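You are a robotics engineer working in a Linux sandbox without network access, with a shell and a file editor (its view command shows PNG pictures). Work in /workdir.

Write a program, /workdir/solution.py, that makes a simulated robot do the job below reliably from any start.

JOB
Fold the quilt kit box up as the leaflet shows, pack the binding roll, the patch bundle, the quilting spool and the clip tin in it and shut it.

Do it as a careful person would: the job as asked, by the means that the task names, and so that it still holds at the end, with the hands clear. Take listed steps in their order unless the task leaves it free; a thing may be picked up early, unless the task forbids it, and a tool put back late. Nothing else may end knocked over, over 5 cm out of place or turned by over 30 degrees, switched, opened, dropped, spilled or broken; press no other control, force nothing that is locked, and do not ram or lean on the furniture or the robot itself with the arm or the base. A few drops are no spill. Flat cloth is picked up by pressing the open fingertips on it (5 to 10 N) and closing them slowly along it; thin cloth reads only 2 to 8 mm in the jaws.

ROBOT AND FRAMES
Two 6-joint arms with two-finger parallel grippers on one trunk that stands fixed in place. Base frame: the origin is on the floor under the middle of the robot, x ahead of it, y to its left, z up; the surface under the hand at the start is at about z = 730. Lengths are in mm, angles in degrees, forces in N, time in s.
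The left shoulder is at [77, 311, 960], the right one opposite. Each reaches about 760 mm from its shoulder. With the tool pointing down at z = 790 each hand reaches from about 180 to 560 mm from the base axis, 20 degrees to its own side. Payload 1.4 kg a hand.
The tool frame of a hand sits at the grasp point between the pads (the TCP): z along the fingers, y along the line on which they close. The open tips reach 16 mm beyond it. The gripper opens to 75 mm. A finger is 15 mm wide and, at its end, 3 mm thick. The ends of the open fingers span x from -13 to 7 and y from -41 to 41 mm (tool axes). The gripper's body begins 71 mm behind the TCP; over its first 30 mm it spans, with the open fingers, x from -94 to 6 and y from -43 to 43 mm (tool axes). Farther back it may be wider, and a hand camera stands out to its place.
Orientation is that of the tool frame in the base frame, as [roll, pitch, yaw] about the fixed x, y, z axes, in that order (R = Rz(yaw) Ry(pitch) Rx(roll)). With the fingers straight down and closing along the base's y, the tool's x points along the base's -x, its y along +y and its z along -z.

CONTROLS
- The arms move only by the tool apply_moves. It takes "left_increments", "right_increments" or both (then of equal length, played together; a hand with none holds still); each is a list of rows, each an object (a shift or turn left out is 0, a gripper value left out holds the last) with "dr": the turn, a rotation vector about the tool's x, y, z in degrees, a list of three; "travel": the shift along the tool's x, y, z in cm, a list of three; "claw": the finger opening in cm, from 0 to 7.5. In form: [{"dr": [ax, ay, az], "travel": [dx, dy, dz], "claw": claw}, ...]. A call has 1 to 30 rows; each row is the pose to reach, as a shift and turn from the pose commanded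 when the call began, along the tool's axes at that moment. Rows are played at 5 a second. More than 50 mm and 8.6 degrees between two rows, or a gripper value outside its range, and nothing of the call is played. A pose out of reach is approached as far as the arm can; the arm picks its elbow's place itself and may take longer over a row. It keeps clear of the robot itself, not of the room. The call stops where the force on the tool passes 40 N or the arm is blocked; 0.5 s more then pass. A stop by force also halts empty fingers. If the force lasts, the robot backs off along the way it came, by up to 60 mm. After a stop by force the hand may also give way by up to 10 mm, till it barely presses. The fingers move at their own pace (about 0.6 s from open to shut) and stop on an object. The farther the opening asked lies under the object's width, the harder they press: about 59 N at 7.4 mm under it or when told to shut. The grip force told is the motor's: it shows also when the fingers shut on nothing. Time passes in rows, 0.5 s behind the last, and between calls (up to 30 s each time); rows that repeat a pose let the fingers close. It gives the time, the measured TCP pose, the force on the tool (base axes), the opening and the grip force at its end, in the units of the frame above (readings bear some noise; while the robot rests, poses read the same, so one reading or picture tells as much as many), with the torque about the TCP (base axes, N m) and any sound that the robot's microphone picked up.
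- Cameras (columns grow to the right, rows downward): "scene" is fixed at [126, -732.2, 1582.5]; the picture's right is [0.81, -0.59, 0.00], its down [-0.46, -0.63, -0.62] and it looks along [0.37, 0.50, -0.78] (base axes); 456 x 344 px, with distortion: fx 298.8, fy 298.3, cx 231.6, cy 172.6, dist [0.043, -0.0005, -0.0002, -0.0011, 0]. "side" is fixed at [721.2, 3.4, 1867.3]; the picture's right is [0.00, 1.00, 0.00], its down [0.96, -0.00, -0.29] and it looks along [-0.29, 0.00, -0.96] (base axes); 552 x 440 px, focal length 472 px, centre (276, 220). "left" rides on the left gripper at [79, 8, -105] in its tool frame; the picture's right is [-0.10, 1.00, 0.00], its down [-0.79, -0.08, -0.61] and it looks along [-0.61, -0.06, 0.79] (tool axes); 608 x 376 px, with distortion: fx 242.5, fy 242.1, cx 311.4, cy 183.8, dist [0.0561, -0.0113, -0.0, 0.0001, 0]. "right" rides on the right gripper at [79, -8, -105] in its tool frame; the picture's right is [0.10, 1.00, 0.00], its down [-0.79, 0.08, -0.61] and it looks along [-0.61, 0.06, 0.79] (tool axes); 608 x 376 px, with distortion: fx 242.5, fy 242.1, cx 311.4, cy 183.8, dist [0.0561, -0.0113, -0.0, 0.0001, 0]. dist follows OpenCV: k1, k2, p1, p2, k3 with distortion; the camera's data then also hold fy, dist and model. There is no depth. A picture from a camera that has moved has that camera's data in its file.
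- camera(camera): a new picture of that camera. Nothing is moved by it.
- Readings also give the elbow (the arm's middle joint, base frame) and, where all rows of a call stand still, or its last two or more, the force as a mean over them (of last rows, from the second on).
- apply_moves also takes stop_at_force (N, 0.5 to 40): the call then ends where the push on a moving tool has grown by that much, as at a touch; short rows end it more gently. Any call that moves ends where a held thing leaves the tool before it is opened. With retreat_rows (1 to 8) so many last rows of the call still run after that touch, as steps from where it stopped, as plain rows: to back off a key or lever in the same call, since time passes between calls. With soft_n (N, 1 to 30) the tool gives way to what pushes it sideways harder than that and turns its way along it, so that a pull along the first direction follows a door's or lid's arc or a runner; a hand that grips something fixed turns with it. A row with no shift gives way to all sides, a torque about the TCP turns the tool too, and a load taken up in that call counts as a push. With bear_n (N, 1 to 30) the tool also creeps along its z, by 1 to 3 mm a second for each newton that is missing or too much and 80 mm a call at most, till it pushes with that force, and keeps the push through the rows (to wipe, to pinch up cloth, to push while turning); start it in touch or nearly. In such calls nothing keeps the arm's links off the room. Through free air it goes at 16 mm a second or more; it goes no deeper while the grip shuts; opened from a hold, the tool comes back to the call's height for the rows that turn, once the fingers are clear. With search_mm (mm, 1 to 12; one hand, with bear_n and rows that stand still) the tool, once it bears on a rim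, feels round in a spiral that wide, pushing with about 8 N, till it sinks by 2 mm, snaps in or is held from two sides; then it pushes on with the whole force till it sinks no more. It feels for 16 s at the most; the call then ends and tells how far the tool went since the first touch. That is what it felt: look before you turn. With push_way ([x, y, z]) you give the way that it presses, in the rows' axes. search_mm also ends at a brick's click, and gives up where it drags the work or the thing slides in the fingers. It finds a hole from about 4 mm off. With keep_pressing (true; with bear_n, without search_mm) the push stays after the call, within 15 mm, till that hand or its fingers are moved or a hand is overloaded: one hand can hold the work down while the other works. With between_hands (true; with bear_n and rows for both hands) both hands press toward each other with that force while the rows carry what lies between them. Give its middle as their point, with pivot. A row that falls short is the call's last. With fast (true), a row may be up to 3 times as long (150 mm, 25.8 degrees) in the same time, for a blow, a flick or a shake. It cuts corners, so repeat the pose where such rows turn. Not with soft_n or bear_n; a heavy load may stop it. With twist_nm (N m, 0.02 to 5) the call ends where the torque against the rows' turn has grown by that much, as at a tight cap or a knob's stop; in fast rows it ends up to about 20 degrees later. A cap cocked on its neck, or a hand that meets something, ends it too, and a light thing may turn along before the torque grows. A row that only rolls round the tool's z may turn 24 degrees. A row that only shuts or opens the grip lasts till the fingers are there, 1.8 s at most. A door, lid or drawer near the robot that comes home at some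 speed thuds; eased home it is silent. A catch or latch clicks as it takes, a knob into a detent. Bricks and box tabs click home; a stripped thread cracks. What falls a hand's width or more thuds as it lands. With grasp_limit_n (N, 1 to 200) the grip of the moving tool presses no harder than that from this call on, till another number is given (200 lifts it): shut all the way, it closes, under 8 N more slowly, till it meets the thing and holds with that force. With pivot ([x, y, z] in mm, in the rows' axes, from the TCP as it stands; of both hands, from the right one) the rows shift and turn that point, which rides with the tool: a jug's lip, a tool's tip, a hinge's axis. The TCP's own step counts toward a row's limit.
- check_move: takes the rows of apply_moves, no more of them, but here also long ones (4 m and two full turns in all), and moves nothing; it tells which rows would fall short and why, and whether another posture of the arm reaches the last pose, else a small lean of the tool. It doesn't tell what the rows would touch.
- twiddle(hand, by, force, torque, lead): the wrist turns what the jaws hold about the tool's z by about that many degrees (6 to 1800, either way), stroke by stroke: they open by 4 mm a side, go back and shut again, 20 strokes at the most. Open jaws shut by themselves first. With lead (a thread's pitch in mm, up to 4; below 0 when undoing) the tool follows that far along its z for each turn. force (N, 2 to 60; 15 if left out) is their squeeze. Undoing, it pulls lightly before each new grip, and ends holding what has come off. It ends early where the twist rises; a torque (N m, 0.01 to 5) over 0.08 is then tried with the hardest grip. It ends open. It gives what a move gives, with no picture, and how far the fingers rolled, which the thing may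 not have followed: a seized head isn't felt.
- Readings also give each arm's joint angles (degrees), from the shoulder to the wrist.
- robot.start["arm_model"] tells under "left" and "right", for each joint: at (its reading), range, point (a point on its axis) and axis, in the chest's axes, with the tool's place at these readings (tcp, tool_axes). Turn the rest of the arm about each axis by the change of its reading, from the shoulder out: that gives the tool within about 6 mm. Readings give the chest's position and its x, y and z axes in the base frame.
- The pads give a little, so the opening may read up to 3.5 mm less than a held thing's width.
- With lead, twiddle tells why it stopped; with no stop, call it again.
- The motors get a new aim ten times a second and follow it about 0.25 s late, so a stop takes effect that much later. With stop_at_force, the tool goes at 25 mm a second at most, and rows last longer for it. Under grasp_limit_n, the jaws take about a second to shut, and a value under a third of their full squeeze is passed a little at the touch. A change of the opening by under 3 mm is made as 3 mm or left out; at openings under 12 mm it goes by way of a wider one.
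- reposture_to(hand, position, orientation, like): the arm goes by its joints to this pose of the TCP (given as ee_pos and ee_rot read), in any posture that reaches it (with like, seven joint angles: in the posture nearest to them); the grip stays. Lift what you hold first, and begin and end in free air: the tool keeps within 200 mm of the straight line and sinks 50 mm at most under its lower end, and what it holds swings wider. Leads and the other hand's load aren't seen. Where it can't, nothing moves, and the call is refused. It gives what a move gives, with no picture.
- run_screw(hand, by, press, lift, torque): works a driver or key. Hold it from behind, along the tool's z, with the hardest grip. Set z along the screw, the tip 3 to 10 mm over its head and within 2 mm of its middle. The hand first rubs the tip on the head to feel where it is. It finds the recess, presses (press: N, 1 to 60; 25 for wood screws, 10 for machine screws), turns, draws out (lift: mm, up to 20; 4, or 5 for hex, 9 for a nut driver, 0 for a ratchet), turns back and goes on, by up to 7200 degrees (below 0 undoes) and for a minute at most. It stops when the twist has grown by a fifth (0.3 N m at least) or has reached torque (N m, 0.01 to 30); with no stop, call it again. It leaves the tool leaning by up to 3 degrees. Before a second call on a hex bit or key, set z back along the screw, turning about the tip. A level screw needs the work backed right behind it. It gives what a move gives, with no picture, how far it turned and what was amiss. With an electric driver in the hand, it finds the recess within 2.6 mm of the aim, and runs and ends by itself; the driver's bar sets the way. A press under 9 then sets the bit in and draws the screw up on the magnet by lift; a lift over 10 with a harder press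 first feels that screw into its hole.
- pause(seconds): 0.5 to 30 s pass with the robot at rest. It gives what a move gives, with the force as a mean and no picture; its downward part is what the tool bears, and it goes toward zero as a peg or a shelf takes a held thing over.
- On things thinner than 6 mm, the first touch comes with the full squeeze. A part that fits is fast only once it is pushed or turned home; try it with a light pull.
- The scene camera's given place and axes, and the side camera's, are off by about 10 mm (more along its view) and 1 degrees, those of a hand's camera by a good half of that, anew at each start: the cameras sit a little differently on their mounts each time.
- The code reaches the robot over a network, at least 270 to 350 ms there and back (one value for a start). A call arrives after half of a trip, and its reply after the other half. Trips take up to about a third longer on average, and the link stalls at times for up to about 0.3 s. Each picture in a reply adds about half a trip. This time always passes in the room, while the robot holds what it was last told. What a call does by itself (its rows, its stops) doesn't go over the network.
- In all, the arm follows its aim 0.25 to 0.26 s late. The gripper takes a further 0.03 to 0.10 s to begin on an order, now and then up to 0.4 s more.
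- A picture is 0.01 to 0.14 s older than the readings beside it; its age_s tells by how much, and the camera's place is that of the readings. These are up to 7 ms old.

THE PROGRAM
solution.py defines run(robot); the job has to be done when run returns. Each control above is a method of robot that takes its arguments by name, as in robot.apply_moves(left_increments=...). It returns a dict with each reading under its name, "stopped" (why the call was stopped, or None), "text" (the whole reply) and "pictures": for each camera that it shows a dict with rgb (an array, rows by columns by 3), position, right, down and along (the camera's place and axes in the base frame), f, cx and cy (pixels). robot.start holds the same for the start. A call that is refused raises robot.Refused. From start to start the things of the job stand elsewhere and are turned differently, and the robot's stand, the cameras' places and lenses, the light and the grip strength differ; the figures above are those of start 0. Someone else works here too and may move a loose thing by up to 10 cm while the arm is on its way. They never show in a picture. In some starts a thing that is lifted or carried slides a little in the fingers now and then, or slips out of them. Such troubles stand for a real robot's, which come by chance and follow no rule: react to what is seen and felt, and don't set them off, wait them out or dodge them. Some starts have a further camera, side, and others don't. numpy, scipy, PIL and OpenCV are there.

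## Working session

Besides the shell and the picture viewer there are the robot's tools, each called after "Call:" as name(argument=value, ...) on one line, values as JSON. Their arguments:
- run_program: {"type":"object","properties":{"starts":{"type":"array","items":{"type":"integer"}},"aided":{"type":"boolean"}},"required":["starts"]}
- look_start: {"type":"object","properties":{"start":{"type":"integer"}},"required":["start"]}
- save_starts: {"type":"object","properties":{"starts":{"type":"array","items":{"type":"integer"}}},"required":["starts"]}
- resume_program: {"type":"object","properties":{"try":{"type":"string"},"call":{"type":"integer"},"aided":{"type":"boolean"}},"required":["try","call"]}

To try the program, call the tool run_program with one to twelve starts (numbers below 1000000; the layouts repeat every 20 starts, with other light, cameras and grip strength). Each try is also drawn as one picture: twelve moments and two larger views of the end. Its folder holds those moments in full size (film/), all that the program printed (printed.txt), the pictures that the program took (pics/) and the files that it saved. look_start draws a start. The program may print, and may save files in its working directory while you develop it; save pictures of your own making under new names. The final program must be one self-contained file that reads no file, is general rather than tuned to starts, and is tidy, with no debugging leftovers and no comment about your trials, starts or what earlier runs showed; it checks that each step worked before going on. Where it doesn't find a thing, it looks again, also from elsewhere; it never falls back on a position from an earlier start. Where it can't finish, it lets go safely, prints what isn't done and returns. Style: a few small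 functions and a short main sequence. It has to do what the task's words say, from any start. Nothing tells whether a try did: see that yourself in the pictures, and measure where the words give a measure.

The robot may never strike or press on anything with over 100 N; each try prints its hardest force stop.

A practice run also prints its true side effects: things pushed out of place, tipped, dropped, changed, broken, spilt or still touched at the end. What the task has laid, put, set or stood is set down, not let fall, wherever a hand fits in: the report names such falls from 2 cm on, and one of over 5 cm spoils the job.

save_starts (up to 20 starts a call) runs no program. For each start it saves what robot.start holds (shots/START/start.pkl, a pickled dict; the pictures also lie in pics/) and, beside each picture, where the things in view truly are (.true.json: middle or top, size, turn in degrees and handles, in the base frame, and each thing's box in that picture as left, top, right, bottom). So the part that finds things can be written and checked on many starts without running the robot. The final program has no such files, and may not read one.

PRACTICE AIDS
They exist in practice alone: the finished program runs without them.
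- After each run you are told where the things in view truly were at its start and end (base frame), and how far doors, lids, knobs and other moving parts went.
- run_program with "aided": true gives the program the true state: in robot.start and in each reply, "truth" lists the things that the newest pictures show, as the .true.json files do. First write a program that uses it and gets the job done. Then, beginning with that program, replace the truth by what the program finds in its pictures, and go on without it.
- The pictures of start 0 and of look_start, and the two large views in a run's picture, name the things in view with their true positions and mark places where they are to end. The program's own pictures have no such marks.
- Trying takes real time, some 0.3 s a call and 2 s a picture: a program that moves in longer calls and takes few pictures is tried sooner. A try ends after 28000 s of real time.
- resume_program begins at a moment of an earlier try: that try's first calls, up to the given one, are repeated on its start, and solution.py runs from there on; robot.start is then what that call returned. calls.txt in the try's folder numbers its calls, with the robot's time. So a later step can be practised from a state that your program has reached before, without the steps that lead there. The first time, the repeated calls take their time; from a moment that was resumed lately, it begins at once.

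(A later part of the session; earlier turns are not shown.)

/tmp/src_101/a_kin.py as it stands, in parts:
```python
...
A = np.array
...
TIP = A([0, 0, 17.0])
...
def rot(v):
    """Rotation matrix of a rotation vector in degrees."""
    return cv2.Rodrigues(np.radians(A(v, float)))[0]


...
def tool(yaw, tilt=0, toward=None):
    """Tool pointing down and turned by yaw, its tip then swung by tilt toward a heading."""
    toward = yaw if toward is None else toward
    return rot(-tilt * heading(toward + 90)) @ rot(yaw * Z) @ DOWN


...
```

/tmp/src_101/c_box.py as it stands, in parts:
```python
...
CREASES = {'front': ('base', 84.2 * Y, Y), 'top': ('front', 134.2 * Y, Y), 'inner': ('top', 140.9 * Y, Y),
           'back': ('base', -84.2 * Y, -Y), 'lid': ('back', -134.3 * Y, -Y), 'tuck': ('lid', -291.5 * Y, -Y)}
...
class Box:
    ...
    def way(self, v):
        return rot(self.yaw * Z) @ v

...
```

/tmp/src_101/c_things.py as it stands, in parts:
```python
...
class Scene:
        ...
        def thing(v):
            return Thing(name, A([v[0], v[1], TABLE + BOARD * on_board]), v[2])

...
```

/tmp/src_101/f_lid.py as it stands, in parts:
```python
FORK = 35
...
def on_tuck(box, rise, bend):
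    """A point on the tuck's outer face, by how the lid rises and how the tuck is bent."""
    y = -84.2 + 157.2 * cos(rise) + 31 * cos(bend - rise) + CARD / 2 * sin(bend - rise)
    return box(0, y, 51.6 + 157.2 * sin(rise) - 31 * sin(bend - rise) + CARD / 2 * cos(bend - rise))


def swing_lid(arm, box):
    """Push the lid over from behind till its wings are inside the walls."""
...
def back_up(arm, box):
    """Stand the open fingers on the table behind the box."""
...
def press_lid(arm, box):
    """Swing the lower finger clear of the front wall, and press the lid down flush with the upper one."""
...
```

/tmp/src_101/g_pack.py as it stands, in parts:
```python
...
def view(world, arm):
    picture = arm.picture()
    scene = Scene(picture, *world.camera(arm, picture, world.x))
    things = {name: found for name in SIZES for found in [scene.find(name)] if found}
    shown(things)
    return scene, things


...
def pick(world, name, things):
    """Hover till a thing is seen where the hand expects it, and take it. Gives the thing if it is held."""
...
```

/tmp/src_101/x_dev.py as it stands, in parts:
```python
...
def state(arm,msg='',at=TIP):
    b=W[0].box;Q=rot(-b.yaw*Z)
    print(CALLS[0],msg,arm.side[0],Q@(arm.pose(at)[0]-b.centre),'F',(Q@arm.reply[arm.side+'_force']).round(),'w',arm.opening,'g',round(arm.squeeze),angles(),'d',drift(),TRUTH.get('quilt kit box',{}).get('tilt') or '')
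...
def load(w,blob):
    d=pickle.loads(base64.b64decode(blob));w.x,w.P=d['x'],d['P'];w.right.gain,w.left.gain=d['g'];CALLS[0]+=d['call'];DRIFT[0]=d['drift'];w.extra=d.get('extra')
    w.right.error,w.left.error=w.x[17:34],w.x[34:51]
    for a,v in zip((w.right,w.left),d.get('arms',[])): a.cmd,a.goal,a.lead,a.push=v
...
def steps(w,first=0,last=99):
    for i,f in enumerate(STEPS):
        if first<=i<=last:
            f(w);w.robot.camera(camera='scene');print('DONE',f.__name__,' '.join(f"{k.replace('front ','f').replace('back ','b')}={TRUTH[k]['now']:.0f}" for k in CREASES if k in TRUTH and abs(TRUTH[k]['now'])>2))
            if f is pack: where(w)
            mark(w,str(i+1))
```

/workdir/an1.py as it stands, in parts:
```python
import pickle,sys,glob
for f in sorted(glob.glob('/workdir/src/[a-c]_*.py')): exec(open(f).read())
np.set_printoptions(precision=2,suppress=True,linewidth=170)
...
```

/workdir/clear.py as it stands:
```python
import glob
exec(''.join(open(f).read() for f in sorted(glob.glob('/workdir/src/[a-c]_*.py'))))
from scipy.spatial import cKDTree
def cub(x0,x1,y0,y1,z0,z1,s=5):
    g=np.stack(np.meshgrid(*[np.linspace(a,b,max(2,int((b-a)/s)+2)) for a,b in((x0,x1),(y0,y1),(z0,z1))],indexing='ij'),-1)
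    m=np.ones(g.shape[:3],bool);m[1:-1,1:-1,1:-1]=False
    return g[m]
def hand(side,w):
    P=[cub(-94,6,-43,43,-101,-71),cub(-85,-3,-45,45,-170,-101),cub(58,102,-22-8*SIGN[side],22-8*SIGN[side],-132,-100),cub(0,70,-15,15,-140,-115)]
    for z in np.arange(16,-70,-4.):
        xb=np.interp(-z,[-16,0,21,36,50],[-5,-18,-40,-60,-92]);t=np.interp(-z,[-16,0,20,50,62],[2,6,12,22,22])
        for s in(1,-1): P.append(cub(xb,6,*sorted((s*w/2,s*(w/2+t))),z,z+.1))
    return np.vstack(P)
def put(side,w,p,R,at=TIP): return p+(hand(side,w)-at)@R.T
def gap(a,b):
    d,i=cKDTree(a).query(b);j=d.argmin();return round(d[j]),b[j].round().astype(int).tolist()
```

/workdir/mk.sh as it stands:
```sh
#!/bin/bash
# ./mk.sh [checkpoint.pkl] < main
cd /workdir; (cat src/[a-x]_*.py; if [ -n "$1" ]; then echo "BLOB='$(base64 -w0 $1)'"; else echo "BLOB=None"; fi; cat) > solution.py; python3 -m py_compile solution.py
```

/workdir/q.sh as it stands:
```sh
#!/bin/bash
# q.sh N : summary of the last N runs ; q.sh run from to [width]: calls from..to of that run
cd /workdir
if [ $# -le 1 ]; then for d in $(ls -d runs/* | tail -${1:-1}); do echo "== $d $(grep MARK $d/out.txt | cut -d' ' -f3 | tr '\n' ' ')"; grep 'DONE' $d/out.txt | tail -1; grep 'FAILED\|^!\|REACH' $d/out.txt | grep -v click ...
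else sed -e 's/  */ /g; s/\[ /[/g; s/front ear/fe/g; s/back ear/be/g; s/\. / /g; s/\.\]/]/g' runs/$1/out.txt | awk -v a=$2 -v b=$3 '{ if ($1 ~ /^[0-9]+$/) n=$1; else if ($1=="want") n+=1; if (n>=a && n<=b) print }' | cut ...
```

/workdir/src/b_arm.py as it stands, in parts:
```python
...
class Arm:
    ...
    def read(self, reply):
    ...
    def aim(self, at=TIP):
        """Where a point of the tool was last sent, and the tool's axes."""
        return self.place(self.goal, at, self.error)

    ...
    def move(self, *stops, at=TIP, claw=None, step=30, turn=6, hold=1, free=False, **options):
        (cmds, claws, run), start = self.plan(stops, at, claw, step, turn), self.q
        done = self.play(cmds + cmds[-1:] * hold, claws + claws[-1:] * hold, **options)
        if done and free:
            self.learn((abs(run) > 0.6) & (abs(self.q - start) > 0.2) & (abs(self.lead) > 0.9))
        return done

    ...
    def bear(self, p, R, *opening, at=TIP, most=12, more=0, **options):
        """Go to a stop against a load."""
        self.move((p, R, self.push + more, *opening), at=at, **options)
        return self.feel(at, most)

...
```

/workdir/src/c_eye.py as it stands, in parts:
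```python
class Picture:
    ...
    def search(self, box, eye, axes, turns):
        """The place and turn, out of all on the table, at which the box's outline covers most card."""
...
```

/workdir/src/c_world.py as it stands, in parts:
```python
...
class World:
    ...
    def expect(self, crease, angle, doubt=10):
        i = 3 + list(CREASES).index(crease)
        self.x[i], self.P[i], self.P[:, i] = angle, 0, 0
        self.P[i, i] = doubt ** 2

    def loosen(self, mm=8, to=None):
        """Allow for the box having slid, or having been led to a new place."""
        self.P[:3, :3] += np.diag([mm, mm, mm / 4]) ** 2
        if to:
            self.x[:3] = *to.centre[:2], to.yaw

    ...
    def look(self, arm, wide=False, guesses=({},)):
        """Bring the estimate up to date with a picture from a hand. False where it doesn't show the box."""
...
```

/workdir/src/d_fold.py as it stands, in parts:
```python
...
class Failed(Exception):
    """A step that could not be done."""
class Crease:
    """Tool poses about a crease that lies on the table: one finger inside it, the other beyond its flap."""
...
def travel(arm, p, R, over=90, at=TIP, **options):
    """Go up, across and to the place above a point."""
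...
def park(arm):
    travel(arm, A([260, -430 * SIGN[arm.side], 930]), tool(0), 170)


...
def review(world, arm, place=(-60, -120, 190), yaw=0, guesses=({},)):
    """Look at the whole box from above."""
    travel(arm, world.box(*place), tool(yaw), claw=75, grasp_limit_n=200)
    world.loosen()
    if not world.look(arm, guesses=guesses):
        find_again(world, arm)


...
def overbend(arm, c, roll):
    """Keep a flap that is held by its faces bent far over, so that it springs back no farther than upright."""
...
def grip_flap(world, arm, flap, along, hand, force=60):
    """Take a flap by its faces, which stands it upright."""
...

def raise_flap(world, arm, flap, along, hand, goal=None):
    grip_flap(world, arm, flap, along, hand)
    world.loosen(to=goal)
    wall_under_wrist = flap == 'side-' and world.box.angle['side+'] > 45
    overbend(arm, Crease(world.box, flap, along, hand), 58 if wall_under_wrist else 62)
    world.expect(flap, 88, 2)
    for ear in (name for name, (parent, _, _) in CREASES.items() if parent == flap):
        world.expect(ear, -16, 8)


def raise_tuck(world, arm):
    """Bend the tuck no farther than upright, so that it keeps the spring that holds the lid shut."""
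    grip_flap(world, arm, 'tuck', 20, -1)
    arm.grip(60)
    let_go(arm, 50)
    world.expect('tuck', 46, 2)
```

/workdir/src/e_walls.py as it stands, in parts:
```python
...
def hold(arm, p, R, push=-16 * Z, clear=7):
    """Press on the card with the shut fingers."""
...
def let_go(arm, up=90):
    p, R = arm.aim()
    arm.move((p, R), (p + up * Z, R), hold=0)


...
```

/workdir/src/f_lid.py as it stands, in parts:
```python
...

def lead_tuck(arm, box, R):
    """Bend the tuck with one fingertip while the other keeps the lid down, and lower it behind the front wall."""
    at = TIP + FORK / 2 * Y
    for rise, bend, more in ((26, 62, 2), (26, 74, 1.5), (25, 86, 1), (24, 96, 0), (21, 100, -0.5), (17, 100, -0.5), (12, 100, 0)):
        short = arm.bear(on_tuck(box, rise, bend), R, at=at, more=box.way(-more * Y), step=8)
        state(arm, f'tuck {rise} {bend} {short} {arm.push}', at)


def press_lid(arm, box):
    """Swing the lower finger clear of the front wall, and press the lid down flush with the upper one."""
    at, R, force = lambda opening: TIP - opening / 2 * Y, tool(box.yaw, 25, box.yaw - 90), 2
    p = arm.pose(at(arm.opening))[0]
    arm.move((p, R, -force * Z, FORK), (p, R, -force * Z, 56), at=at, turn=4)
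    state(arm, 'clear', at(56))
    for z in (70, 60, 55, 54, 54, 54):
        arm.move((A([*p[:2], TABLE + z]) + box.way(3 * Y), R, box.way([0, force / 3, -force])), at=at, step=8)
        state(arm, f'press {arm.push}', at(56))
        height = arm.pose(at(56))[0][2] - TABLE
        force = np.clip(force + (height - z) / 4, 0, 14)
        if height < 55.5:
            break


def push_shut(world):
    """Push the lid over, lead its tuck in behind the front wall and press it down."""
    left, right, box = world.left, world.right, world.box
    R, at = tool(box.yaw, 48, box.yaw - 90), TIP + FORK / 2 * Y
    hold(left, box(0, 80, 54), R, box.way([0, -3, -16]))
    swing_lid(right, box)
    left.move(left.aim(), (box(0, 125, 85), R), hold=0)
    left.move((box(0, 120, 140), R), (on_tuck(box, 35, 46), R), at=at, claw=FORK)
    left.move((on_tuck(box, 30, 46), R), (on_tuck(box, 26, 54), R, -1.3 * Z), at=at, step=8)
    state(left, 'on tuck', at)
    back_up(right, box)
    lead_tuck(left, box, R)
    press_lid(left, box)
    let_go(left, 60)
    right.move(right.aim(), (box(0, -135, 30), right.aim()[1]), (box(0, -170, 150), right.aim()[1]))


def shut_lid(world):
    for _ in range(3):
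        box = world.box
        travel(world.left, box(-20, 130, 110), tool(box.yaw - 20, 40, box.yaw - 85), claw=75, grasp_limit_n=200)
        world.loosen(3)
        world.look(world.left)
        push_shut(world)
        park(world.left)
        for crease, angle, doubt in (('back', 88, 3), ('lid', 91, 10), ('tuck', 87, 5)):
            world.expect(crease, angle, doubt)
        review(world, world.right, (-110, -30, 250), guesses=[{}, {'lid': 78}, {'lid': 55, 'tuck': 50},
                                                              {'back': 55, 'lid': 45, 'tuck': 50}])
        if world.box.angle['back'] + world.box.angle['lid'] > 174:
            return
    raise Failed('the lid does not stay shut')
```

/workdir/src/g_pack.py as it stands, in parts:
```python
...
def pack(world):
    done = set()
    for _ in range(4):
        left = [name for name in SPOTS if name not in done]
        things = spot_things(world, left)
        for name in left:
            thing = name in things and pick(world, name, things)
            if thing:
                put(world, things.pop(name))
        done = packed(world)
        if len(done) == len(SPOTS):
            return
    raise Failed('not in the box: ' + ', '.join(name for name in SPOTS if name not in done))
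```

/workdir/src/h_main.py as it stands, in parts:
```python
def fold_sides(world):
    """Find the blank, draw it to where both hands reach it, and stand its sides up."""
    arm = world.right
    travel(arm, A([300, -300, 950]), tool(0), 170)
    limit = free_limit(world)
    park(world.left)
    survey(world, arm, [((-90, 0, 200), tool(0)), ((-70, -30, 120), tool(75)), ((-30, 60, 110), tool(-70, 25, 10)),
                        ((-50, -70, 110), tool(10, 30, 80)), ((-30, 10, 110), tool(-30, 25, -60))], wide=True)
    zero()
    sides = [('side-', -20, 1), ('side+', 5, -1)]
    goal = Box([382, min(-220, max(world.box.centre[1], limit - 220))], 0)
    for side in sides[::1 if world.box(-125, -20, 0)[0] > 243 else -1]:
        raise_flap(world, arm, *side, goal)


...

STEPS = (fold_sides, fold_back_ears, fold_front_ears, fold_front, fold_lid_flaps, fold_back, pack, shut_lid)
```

View /workdir/runs/110_start3/film.png

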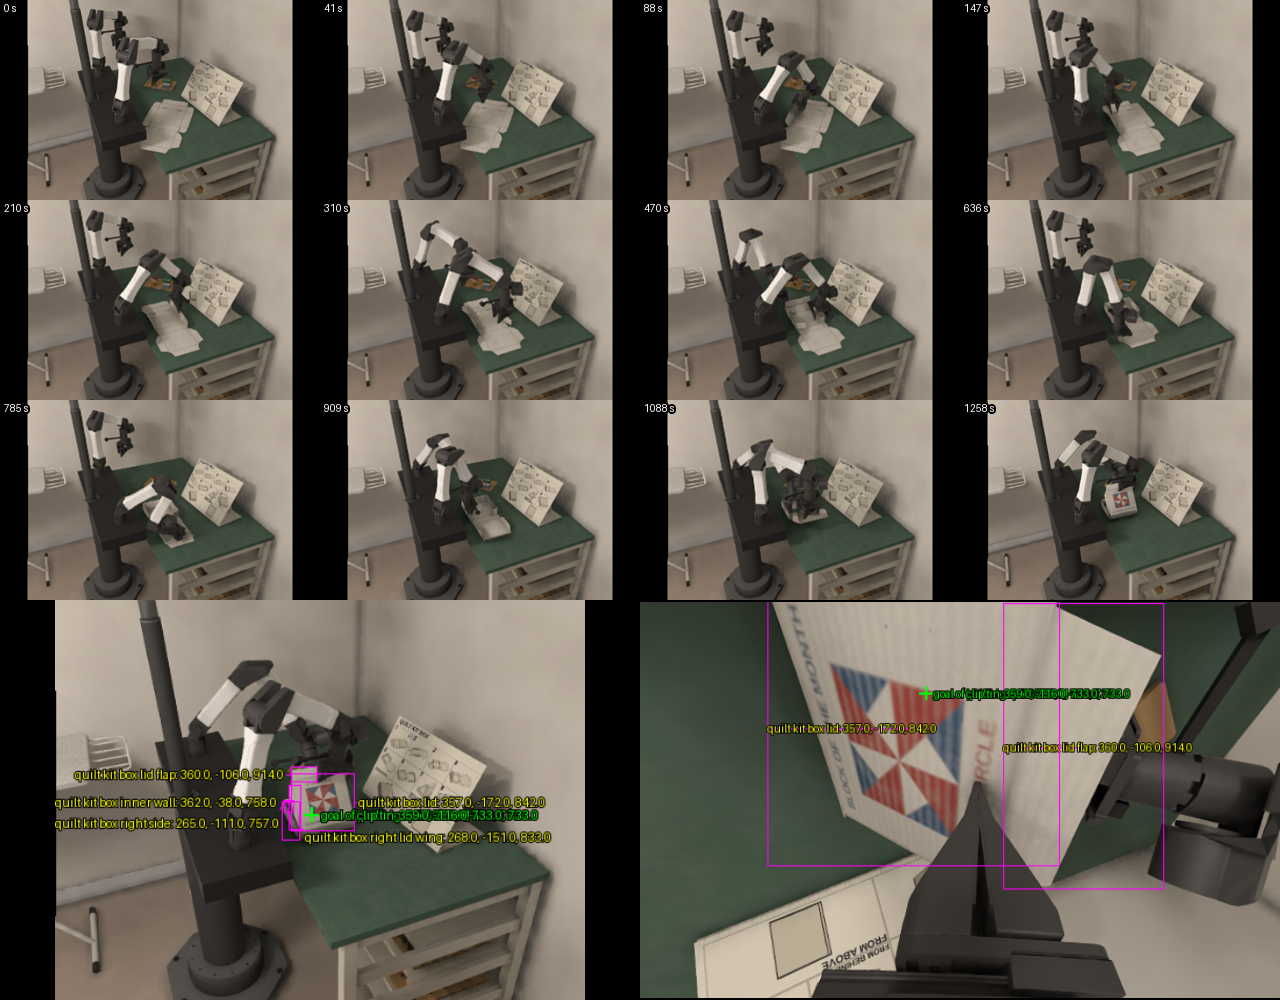

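```bash
cd /workdir && ./q.sh 110_start3 589 630 400 | sed -e 's/ w .* g [0-9]*//' | cut -c1-150; ls runs | grep 098; grep -v look runs/098_start16/out.txt | sed -e 's/  */ /g; s/\[ /[/g; s/\. / /g;s/ w .* g [0-9]*//' | tail -32 | cut -c1-150
```

```text
592 look l 28 0 [365.8 -115.7 -1.6] moved [1.7 -1.3 -0.4] d [-3.5 4.1 0.2] top=89(84) inner=90(96) be-=86(92) wing+=93(90)
599 hold l [0.1 78.5 56 ] F [-1 3 18] d [-3.5 4.1 0.2] 
603 shut 29 [-0.9 4.3 1.8] [-0 0.6 0.7] r [1 -279.4 64.8] F [6 -4 -1] tuck=60 d [-3.5 4.1 0.2] 
604 shut 45 [0.2 2.4 2.6] [0 0.9 1.5] r [-0.1 -238.1 110.2] F [-0 -1 -3] tuck=45 d [-3.5 4.1 0.2] 
605 shut 61 [0.6 0.6 1.9] [0.1 0.9 2 ] r [-0.6 -184.9 146.4] F [-1 -2 -3] lid=2 tuck=43 d [-3.5 4.1 0.2] 
606 shut 77 [-1.5 2.7 -1 ] [-0.1 1.6 1.4] r [1.6 -127.7 171.5] F [7 -3 0] lid=4 d [-3.5 4.1 0.2] 
607 shut 93 [1.1 -1.3 -1.5] [0.1 1.5 1.1] r [-1.2 -78.9 176.7] F [7 -2 -1] lid=6 d [-3.5 4.1 0.2] 
608 shut 109 [1.6 -0.4 -2.4] [0.4 1.7 0.4] r [-1.7 -45.9 171.4] F [6 -3 1] lid=17 d [-3.5 4.1 0.2] 
609 shut 125 [0.7 -3.6 -5.7] [0.6 1.5 -0.8] r [-0.8 -11.8 159.4] F [-7 -2 0] lid=34 d [-3.5 4.1 0.2] 
610 shut 134 [0.8 -6.3 -3.1] [0.7 0.5 -1 ] r [-1 6 144.7] F [-6 -1 1] lid=44 d [-3.5 4.1 0.2] 
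611 shut 142 [-1.3 -2.3 -3.2] [0.6 0.3 -1.6] r [1.2 13.8 132.1] F [-0 -1 4] lid=51 d [-3.5 4.1 0.2] 
612 shut 150 [-2.6 -0.4 -1.4] [0.4 0.4 -1.9] r [2.6 21.8 116.1] F [0 -0 3] lid=59 d [-3.5 4.1 0.2] 
615 on tuck l [-0.9 86.9 107.7] F [-1 0 4] lid=66 tuck=47 d [-3.5 4.1 0.2] 
621 back r [1.4 -96.4 4.3] F [-1 -2 19] back=90 d [-3.5 5.1 0.2] 
622 tuck 26 62 [1.8 -2.2 -1.6] [0.2 -2.9 -2 ] l [-1.8 85.2 105.1] F [0 3 4] tuck=51 d [-3.5 5.1 0.2] 
623 tuck 26 74 [1.8 -2 -1.2] [0.5 -5.3 -2.6] l [-1.8 80.9 99.7] F [-4 5 4] tuck=66 d [-3.5 5.1 0.2] 
624 tuck 25 86 [1.8 -2.2 1.4] [0.7 -6.8 -2.7] l [-1.9 76.8 90.2] F [-6 9 2] lid=68 tuck=82 d [-3.5 5.1 0.2] 
625 tuck 24 96 [0.1 -4.1 2 ] [0.7 -7.7 -2.9] l [-0.2 74.5 84.5] F [-8 11 5] lid=74 tuck=85 d [-3.5 5.1 0.2] 
626 tuck 21 100 [-0.7 -5 -5.6] [1 -9.6 -4.9] l [0.6 74.9 83.4] F [0 11 9] tuck=82 d [-3.5 5.1 0.2] 
627 tuck 17 100 [-3.9 -8.1 -4.2] [0.8 -10.4 -6 ] l [3.7 79.6 71.1] F [0 11 10] d [-3.5 5.1 0.2] 
628 tuck 12 100 [-4.7 -8.7 -12.2] [0.6 -9.9 -6.7] l [4.5 81 65.6] F [-1 16 15] tuck=84 d [-3.5 5.1 0.2] 
629 clear l [7.5 56.1 90.2] F [6 -5 0] tuck=47 d [-3.5 5.1 0.2] 
630 press [0 0.7 -2 ] l [5 61.4 68.2] F [0 -1 3] lid=84 d [-3.5 5.1 0.2] 
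098_start16
629 hold l [0.7 78.3 55.2] F [-2 4 16.] front=90 top=89 inner=90 tuck=47 side-=90 back ear-=92 wing-=86 side+=91 back ear+=90 wing+=89 d [-4.2 2.1 1.1
632 shut 30 [1.8 2.2 2.6] [0.2 0.3 0.9] r [-1.8 -276 66.6] F [6 -4 -1.] tuck=62 d [-4.2 2.1 1.1] 
633 shut 46 [-1.9 3.4 2.9] [-0 0.7 1.8] r [2 -237 111.6] F [0 -1 -3.] back=43 tuck=50 d [-4.2 2.1 1.1] 
634 shut 61 [1.2 1.9 0.4] [0.2 1.1 1.7] r [-1.2 -184.3 148.9] F [-0 -1 -3.] back=58 lid=2 tuck=48 d [-4.2 2.1 1.1] 
635 shut 77 [0.1 1.8 0.5] [0.2 1.4 1.7] r [-0.1 -125.6 170.2] F [7 -3 -0.] back=74 lid=4 d [-4.2 2.1 1.1] 
636 shut 93 [1.2 -1.2 -1.8] [0.4 1.4 1.3] r [-1.4 -78.6 177 ] F [7 -1 1.] back=88 lid=6 d [-4.2 2.1 1.1] 
637 shut 109 [1.3 0.2 -2.5] [0.7 1.8 0.5] r [-1.5 -46.3 171.4] F [3 -3 2.] back=90 lid=17 d [-4.2 2.1 1.1] 
638 shut 125 [1.1 -3.4 -5.4] [0.9 1.7 -0.7] r [-1.4 -12.1 159.2] F [-8 -2 0.] lid=33 d [-4.2 2.1 1.1] 
639 shut 134 [0.9 -4.8 -4.6] [1.1 1.2 -1.5] r [-1.3 4.4 146.2] F [-6 -2 1.] lid=43 d [-4.2 2.1 1.1] 
640 shut 142 [-1.5 -2.2 -4.3] [1.1 1.2 -2.5] r [1.2 13.8 133.2] F [-0 -2 4.] lid=50 d [-4.2 2.1 1.1] 
641 shut 150 [-2.4 -0.5 -1.5] [0.9 1.2 -2.8] r [2.2 21.9 116.2] F [1 -1 4.] lid=58 d [-4.2 2.1 1.1] 
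MARK over 641
644 on tuck l [-1.2 85.1 104.7] F [-0 -1 5.] lid=66 tuck=53 d [-4.2 2.1 1.1] 
650 back r [-2 -98.2 3.6] F [-2 -1 17.] d [-4.2 2.1 0.4] 
MARK back 650
651 tuck 26 62 [2.3 -0.7 -0.7] [0.2 -1.8 -1.6] l [-2.3 83.6 104.2] F [-2 1 3.] d [-4.2 2.1 0.4] 
652 tuck 26 76 [2.6 -2.4 0.5] [0.5 -4 -1.9] l [-2.8 80.4 97.2] F [-6 6 4.] tuck=67 d [-4.2 2.1 0.4] 
653 tuck 25 90 [2.6 -0.9 -1.8] [0.7 -6.1 -2.4] l [-2.7 73.4 92.3] F [-8 9 4.] tuck=88 d [-4.2 2.1 0.4] 
654 tuck 24 102 [-1.9 3.7 -1.9] [0.5 -5.7 -2.3] l [2.1 63.7 87.4] F [-6 8 3.] lid=63 tuck=110 d [-4.2 2.1 0.4] 
655 tuck 21 104 [-2.8 5.3 -6.1] [0.2 -4.8 -2.7] l [3.2 62.7 83.4] F [1 4 5.] lid=65 tuck=113 d [-4.2 2.1 0.4] 
656 tuck 17 104 [-2.5 5.6 -5 ] [-0 -3.8 -2.9] l [2.9 63.8 71.6] F [1 3 5.] lid=70 d [-4.2 2.1 0.4] 
657 tuck 12 102 [-2.6 2.5 -2 ] [-0.3 -3.3 -2.8] l [2.7 68.8 55.3] F [1 2 5.] lid=77 tuck=110 d [-4.2 2.1 0.4] 
MARK in 657
658 clear l [2.9 43.1 79.7] F [6 -5 -0.] tuck=97 wing-=88 d [-4.2 2.1 0.4] 
659 press [0.1 1 -3 ] l [0.9 48.7 69.4] F [-0 -1 4.] lid=83 d [-4.2 2.1 0.4] 
660 press [0.1 1 -3 ] l [0.5 49.6 58.8] F [1 -2 4.] lid=88 tuck=92 d [-4.2 2.1 0.4] 
661 press [0.1 1.3 -4 ] l [-1.2 52.1 47.6] F [-0 -1 4.] lid=93 tuck=88 d [-4.2 2.1 0.4] 
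662 press [0.2 3.3 -10 ] l [-0.8 52.2 47.5] F [0 -3 11.] d [-4.2 2.1 0.4] 
 watch [87.6, 94.8, 85.0, 87.9, 89.2] 0
 watch [87.6, 94.8, 85.0, 87.9, 89.2] 0
```

```bash
cd /workdir && cat > lg3.py <<'E'
import sys,pickle
exec(open('clear.py').read())
np.set_printoptions(precision=0,suppress=True,linewidth=170)
run,t0,t1=sys.argv[1],float(sys.argv[2]),float(sys.argv[3]);keys=sys.argv[4].split(',')
for e in pickle.load(open(f'runs/{run}/log.pkl','rb')):
    o=e['o']
    if t0<=o['clock']<=t1:
        T={t['name'][14:] or 'box':t for t in o.get('truth',[]) if t['name'].startswith('quilt kit')};s=e['side']
        print(round(o['clock']),s[0],A(o[s+'_ee_pos']),A(o[s+'_ee_rot']),A(o[s+'_force']),*[f"{k}={T[k].get('now','')}{A(T[k]['centre'][1:])}" for k in keys if k in T])
E
sed -n '615p;630p' runs/110_start3/calls.txt; python3 lg3.py 110_start3 $(sed -n '615p' runs/110_start3/calls.txt | cut -d' ' -f2) $(sed -n '630p' runs/110_start3/calls.txt | cut -d' ' -f2) 'box,back wall,lid,lid flap' | sed -e 's/\. */ /g; s/  */ /g'
```

```text
615 1177.8 s apply_moves
630 1205.0 s apply_moves
1178 l [363 -30 863 ] [-131 -1 176 ] [-1 0 4 ] box=[-118 731 ] lid=65 7[-130 813 ] lid flap=47 1[-39 837 ]
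1182 r [ 356 -260 850 ] [179 28 -90 ] [ 6 1 -1 ] box=[-118 731 ] back wall=90 5[-202 757 ] lid=66 1[-129 813 ] lid flap=47 1[-38 836 ]
1185 r [ 357 -221 752 ] [-180 29 -89 ] [ 1 -2 4 ] box=[-118 731 ] back wall=90 5[-202 757 ] lid=66 1[-129 813 ] lid flap=47 5[-38 836 ]
1186 r [ 356 -222 752 ] [180 29 -90 ] [ 0 -2 3 ] box=[-118 731 ] back wall=90 5[-202 757 ] lid=66 1[-129 813 ] lid flap=47 5[-38 836 ]
1188 r [ 356 -221 751 ] [180 29 -90 ] [ 1 -2 4 ] box=[-118 731 ] back wall=90 5[-202 757 ] lid=66 1[-129 813 ] lid flap=47 7[-38 836 ]
1189 r [ 356 -221 751 ] [180 29 -90 ] [ 1 -2 5 ] box=[-118 731 ] back wall=90 5[-202 757 ] lid=66 1[-129 813 ] lid flap=47 7[-38 836 ]
1191 r [ 355 -222 744 ] [180 28 -90 ] [-1 -2 19 ] box=[-117 731 ] back wall=90 5[-201 757 ] lid=66 1[-128 813 ] lid flap=48 2[-37 836 ]
1192 l [362 -32 861 ] [-131 -1 176 ] [0 3 4 ] box=[-117 731 ] back wall=90 5[-201 757 ] lid=66 4[-128 813 ] lid flap=50 7[-37 834 ]
1194 l [363 -37 856 ] [-130 -1 176 ] [-4 5 4 ] box=[-117 731 ] back wall=90 5[-201 757 ] lid=66 3[-128 813 ] lid flap=65 9[-40 830 ]
1195 l [363 -42 847 ] [-131 -1 176 ] [-6 9 2 ] box=[-117 731 ] back wall=90 5[-201 757 ] lid=68 1[-127 810 ] lid flap=82 0[-43 821 ]
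1196 l [364 -45 841 ] [-131 -1 176 ] [-7 11 5 ] box=[-117 731 ] back wall=90 5[-201 757 ] lid=73 9[-124 803 ] lid flap=84 6[-41 805 ]
1198 l [364 -44 839 ] [-132 -1 177 ] [ 0 11 9 ] box=[-117 731 ] back wall=90 5[-201 757 ] lid=74 7[-124 802 ] lid flap=82 0[-40 803 ]
1199 l [368 -40 826 ] [-132 -1 177 ] [ 1 11 10 ] box=[-117 731 ] back wall=90 5[-201 757 ] lid=74 5[-124 802 ] lid flap=83 4[-40 803 ]
1200 l [368 -38 820 ] [-131 -1 177 ] [-0 16 15 ] box=[-117 731 ] back wall=90 5[-201 757 ] lid=74 5[-124 802 ] lid flap=83 7[-41 803 ]
1203 l [371 -30 826 ] [-154 -1 176 ] [ 6 -5 0 ] box=[-117 731 ] back wall=90 5[-201 757 ] lid=74 4[-124 802 ] lid flap=46 6[-31 812 ]
1205 l [368 -24 803 ] [-154 -2 176 ] [ 0 -1 3 ] box=[-117 731 ] back wall=90 5[-201 757 ] lid=83 7[-122 790 ] lid flap=46 5[-28 784 ]
```

```bash
cd /workdir
cat > ed.py <<'E'
def sub(f,a,b):
    f='/workdir/src/'+f+'.py';s=open(f).read();assert s.count(a)==1,(f,a,s.count(a));open(f,'w').write(s.replace(a,b))
def fn(f,name,new):
    """replace top-level function"""
    import re
    f='/workdir/src/'+f+'.py';s=open(f).read();m=re.search(r'^def '+name+r'\(.*?(?=^\S|\Z)',s[s.index('\ndef '+name+'(')+1:].replace('def ','def ',1),re.S|re.M)
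    a=s.index('\ndef '+name+'(')+1;rest=s[a:];k=re.search(r'\n(?=\S)',rest);b=a+(k.end() if k else len(rest))
    open(f,'w').write(s[:a]+(new.strip('\n')+('\n\n\n' if k else '\n') if new else '')+s[b:])
E
python3 - <<'E'
from ed import *
fn('d_fold','raise_flap','''
def raise_flap(world, arm, flap, along, hand, roll=62, goal=None):
    grip_flap(world, arm, flap, along, hand)
    world.loosen(to=goal)
    overbend(arm, Crease(world.box, flap, along, hand), roll)
    world.expect(flap, 0.65 * (roll + 75), 2)
    for ear in (name for name, (parent, _, _) in CREASES.items() if parent == flap):
        world.expect(ear, -16, 8)
''')
fn('d_fold','raise_tuck','')
sub('h_main',"""        raise_flap(world, arm, *side, goal)""","""        wall_under_wrist = world.box.angle['side+'] > 45
        raise_flap(world, arm, *side, 58 if wall_under_wrist else 62, goal)""")
sub('h_main',"raise_tuck(world, arm)","raise_flap(world, arm, 'tuck', 20, -1, 17)")
fn('f_lid','lead_tuck','''
def lead_tuck(arm, box, R):
    """Bend the tuck with one fingertip while the other keeps the lid down, and lower it behind the front wall.

    False if it lands on the wall.
    """
    at = TIP + FORK / 2 * Y
    for rise, bend, more in ((27, 78, 2.5), (27, 93, 2), (26, 102, 0.5), (25, 102, 0), (21, 102, -0.5), (17, 102, -0.5), (12, 100, 0)):
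        short = arm.bear(on_tuck(box, rise, bend), R, at=at, more=box.way(-more * Y), step=8)
        state(arm, f'tuck {rise} {bend} {short} {arm.push}', at)
        if rise < 20 and short @ box.way(-Y) > 5:
            return False
    return True
''')
sub('f_lid',"""        if height < 55.5:
            break
""","""        if height < 55.5:
            return True
    return False
""")
fn('f_lid','push_shut','''
def rest_on_tuck(arm, box, R):
    arm.move((on_tuck(box, 31, 54), R, 0, FORK), (on_tuck(box, 27, 63), R, -1.3 * Z, FORK),
             at=lambda opening: TIP + opening / 2 * Y, step=8)
    state(arm, 'on tuck', TIP + FORK / 2 * Y)


def push_shut(world):
    """Push the lid over, lead its tuck in behind the front wall and press it down."""
    left, right, box = world.left, world.right, world.box
    R = tool(box.yaw, 48, box.yaw - 90)
    hold(left, box(0, 80, 54), R, box.way([0, -3, -16]))
    swing_lid(right, box)
    left.move(left.aim(), (box(0, 125, 85), R), hold=0)
    left.move((box(0, 120, 140), R), (on_tuck(box, 35, 54), R), at=TIP + FORK / 2 * Y, claw=FORK)
    rest_on_tuck(left, box, R)
    back_up(right, box)
    for _ in range(4):
        if lead_tuck(left, box, R) and press_lid(left, box):
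            break
        rest_on_tuck(left, box, R)
    let_go(left, 60)
    right.move(right.aim(), (box(0, -135, 30), right.aim()[1]), (box(0, -170, 150), right.aim()[1]))
''')
fn('f_lid','shut_lid','''
def shut_lid(world):
    box = world.box
    travel(world.left, box(-20, 130, 110), tool(box.yaw - 20, 40, box.yaw - 85), claw=75, grasp_limit_n=200)
    world.loosen(3)
    world.look(world.left)
    push_shut(world)
    park(world.left)
    for crease, angle, doubt in (('back', 88, 3), ('lid', 91, 10), ('tuck', 87, 5)):
        world.expect(crease, angle, doubt)
    review(world, world.right, (-110, -30, 250), guesses=[{}, {'lid': 78}, {'lid': 55, 'tuck': 50},
                                                          {'back': 55, 'lid': 45, 'tuck': 50}])
    if world.box.angle['back'] + world.box.angle['lid'] < 174:
        raise Failed('the lid does not stay shut')
''')
fn('g_pack','packed','''
def inside(box, things):
    return {name for name, thing in things.items() if (abs((thing.foot - box.centre) @ rot(box.yaw * Z))[:2] < 78).all()}


def packed(world):
    """The names of the things that are seen inside the box."""
    box = world.box
    travel(world.left, box(-45, 135, 185), tool(box.yaw - 60, 20), 110, claw=75, grasp_limit_n=200)
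    return inside(box, {name: thing for name, (thing, _) in view(world, world.left)[1].items()})
''')
sub('g_pack',"thing = name in things and pick(world, name, things)","thing = name in things and name not in inside(world.box, things) and pick(world, name, things)")
E
./mk.sh <<'E'
def main(w): steps(w)
E
```

```text
(no output)
```

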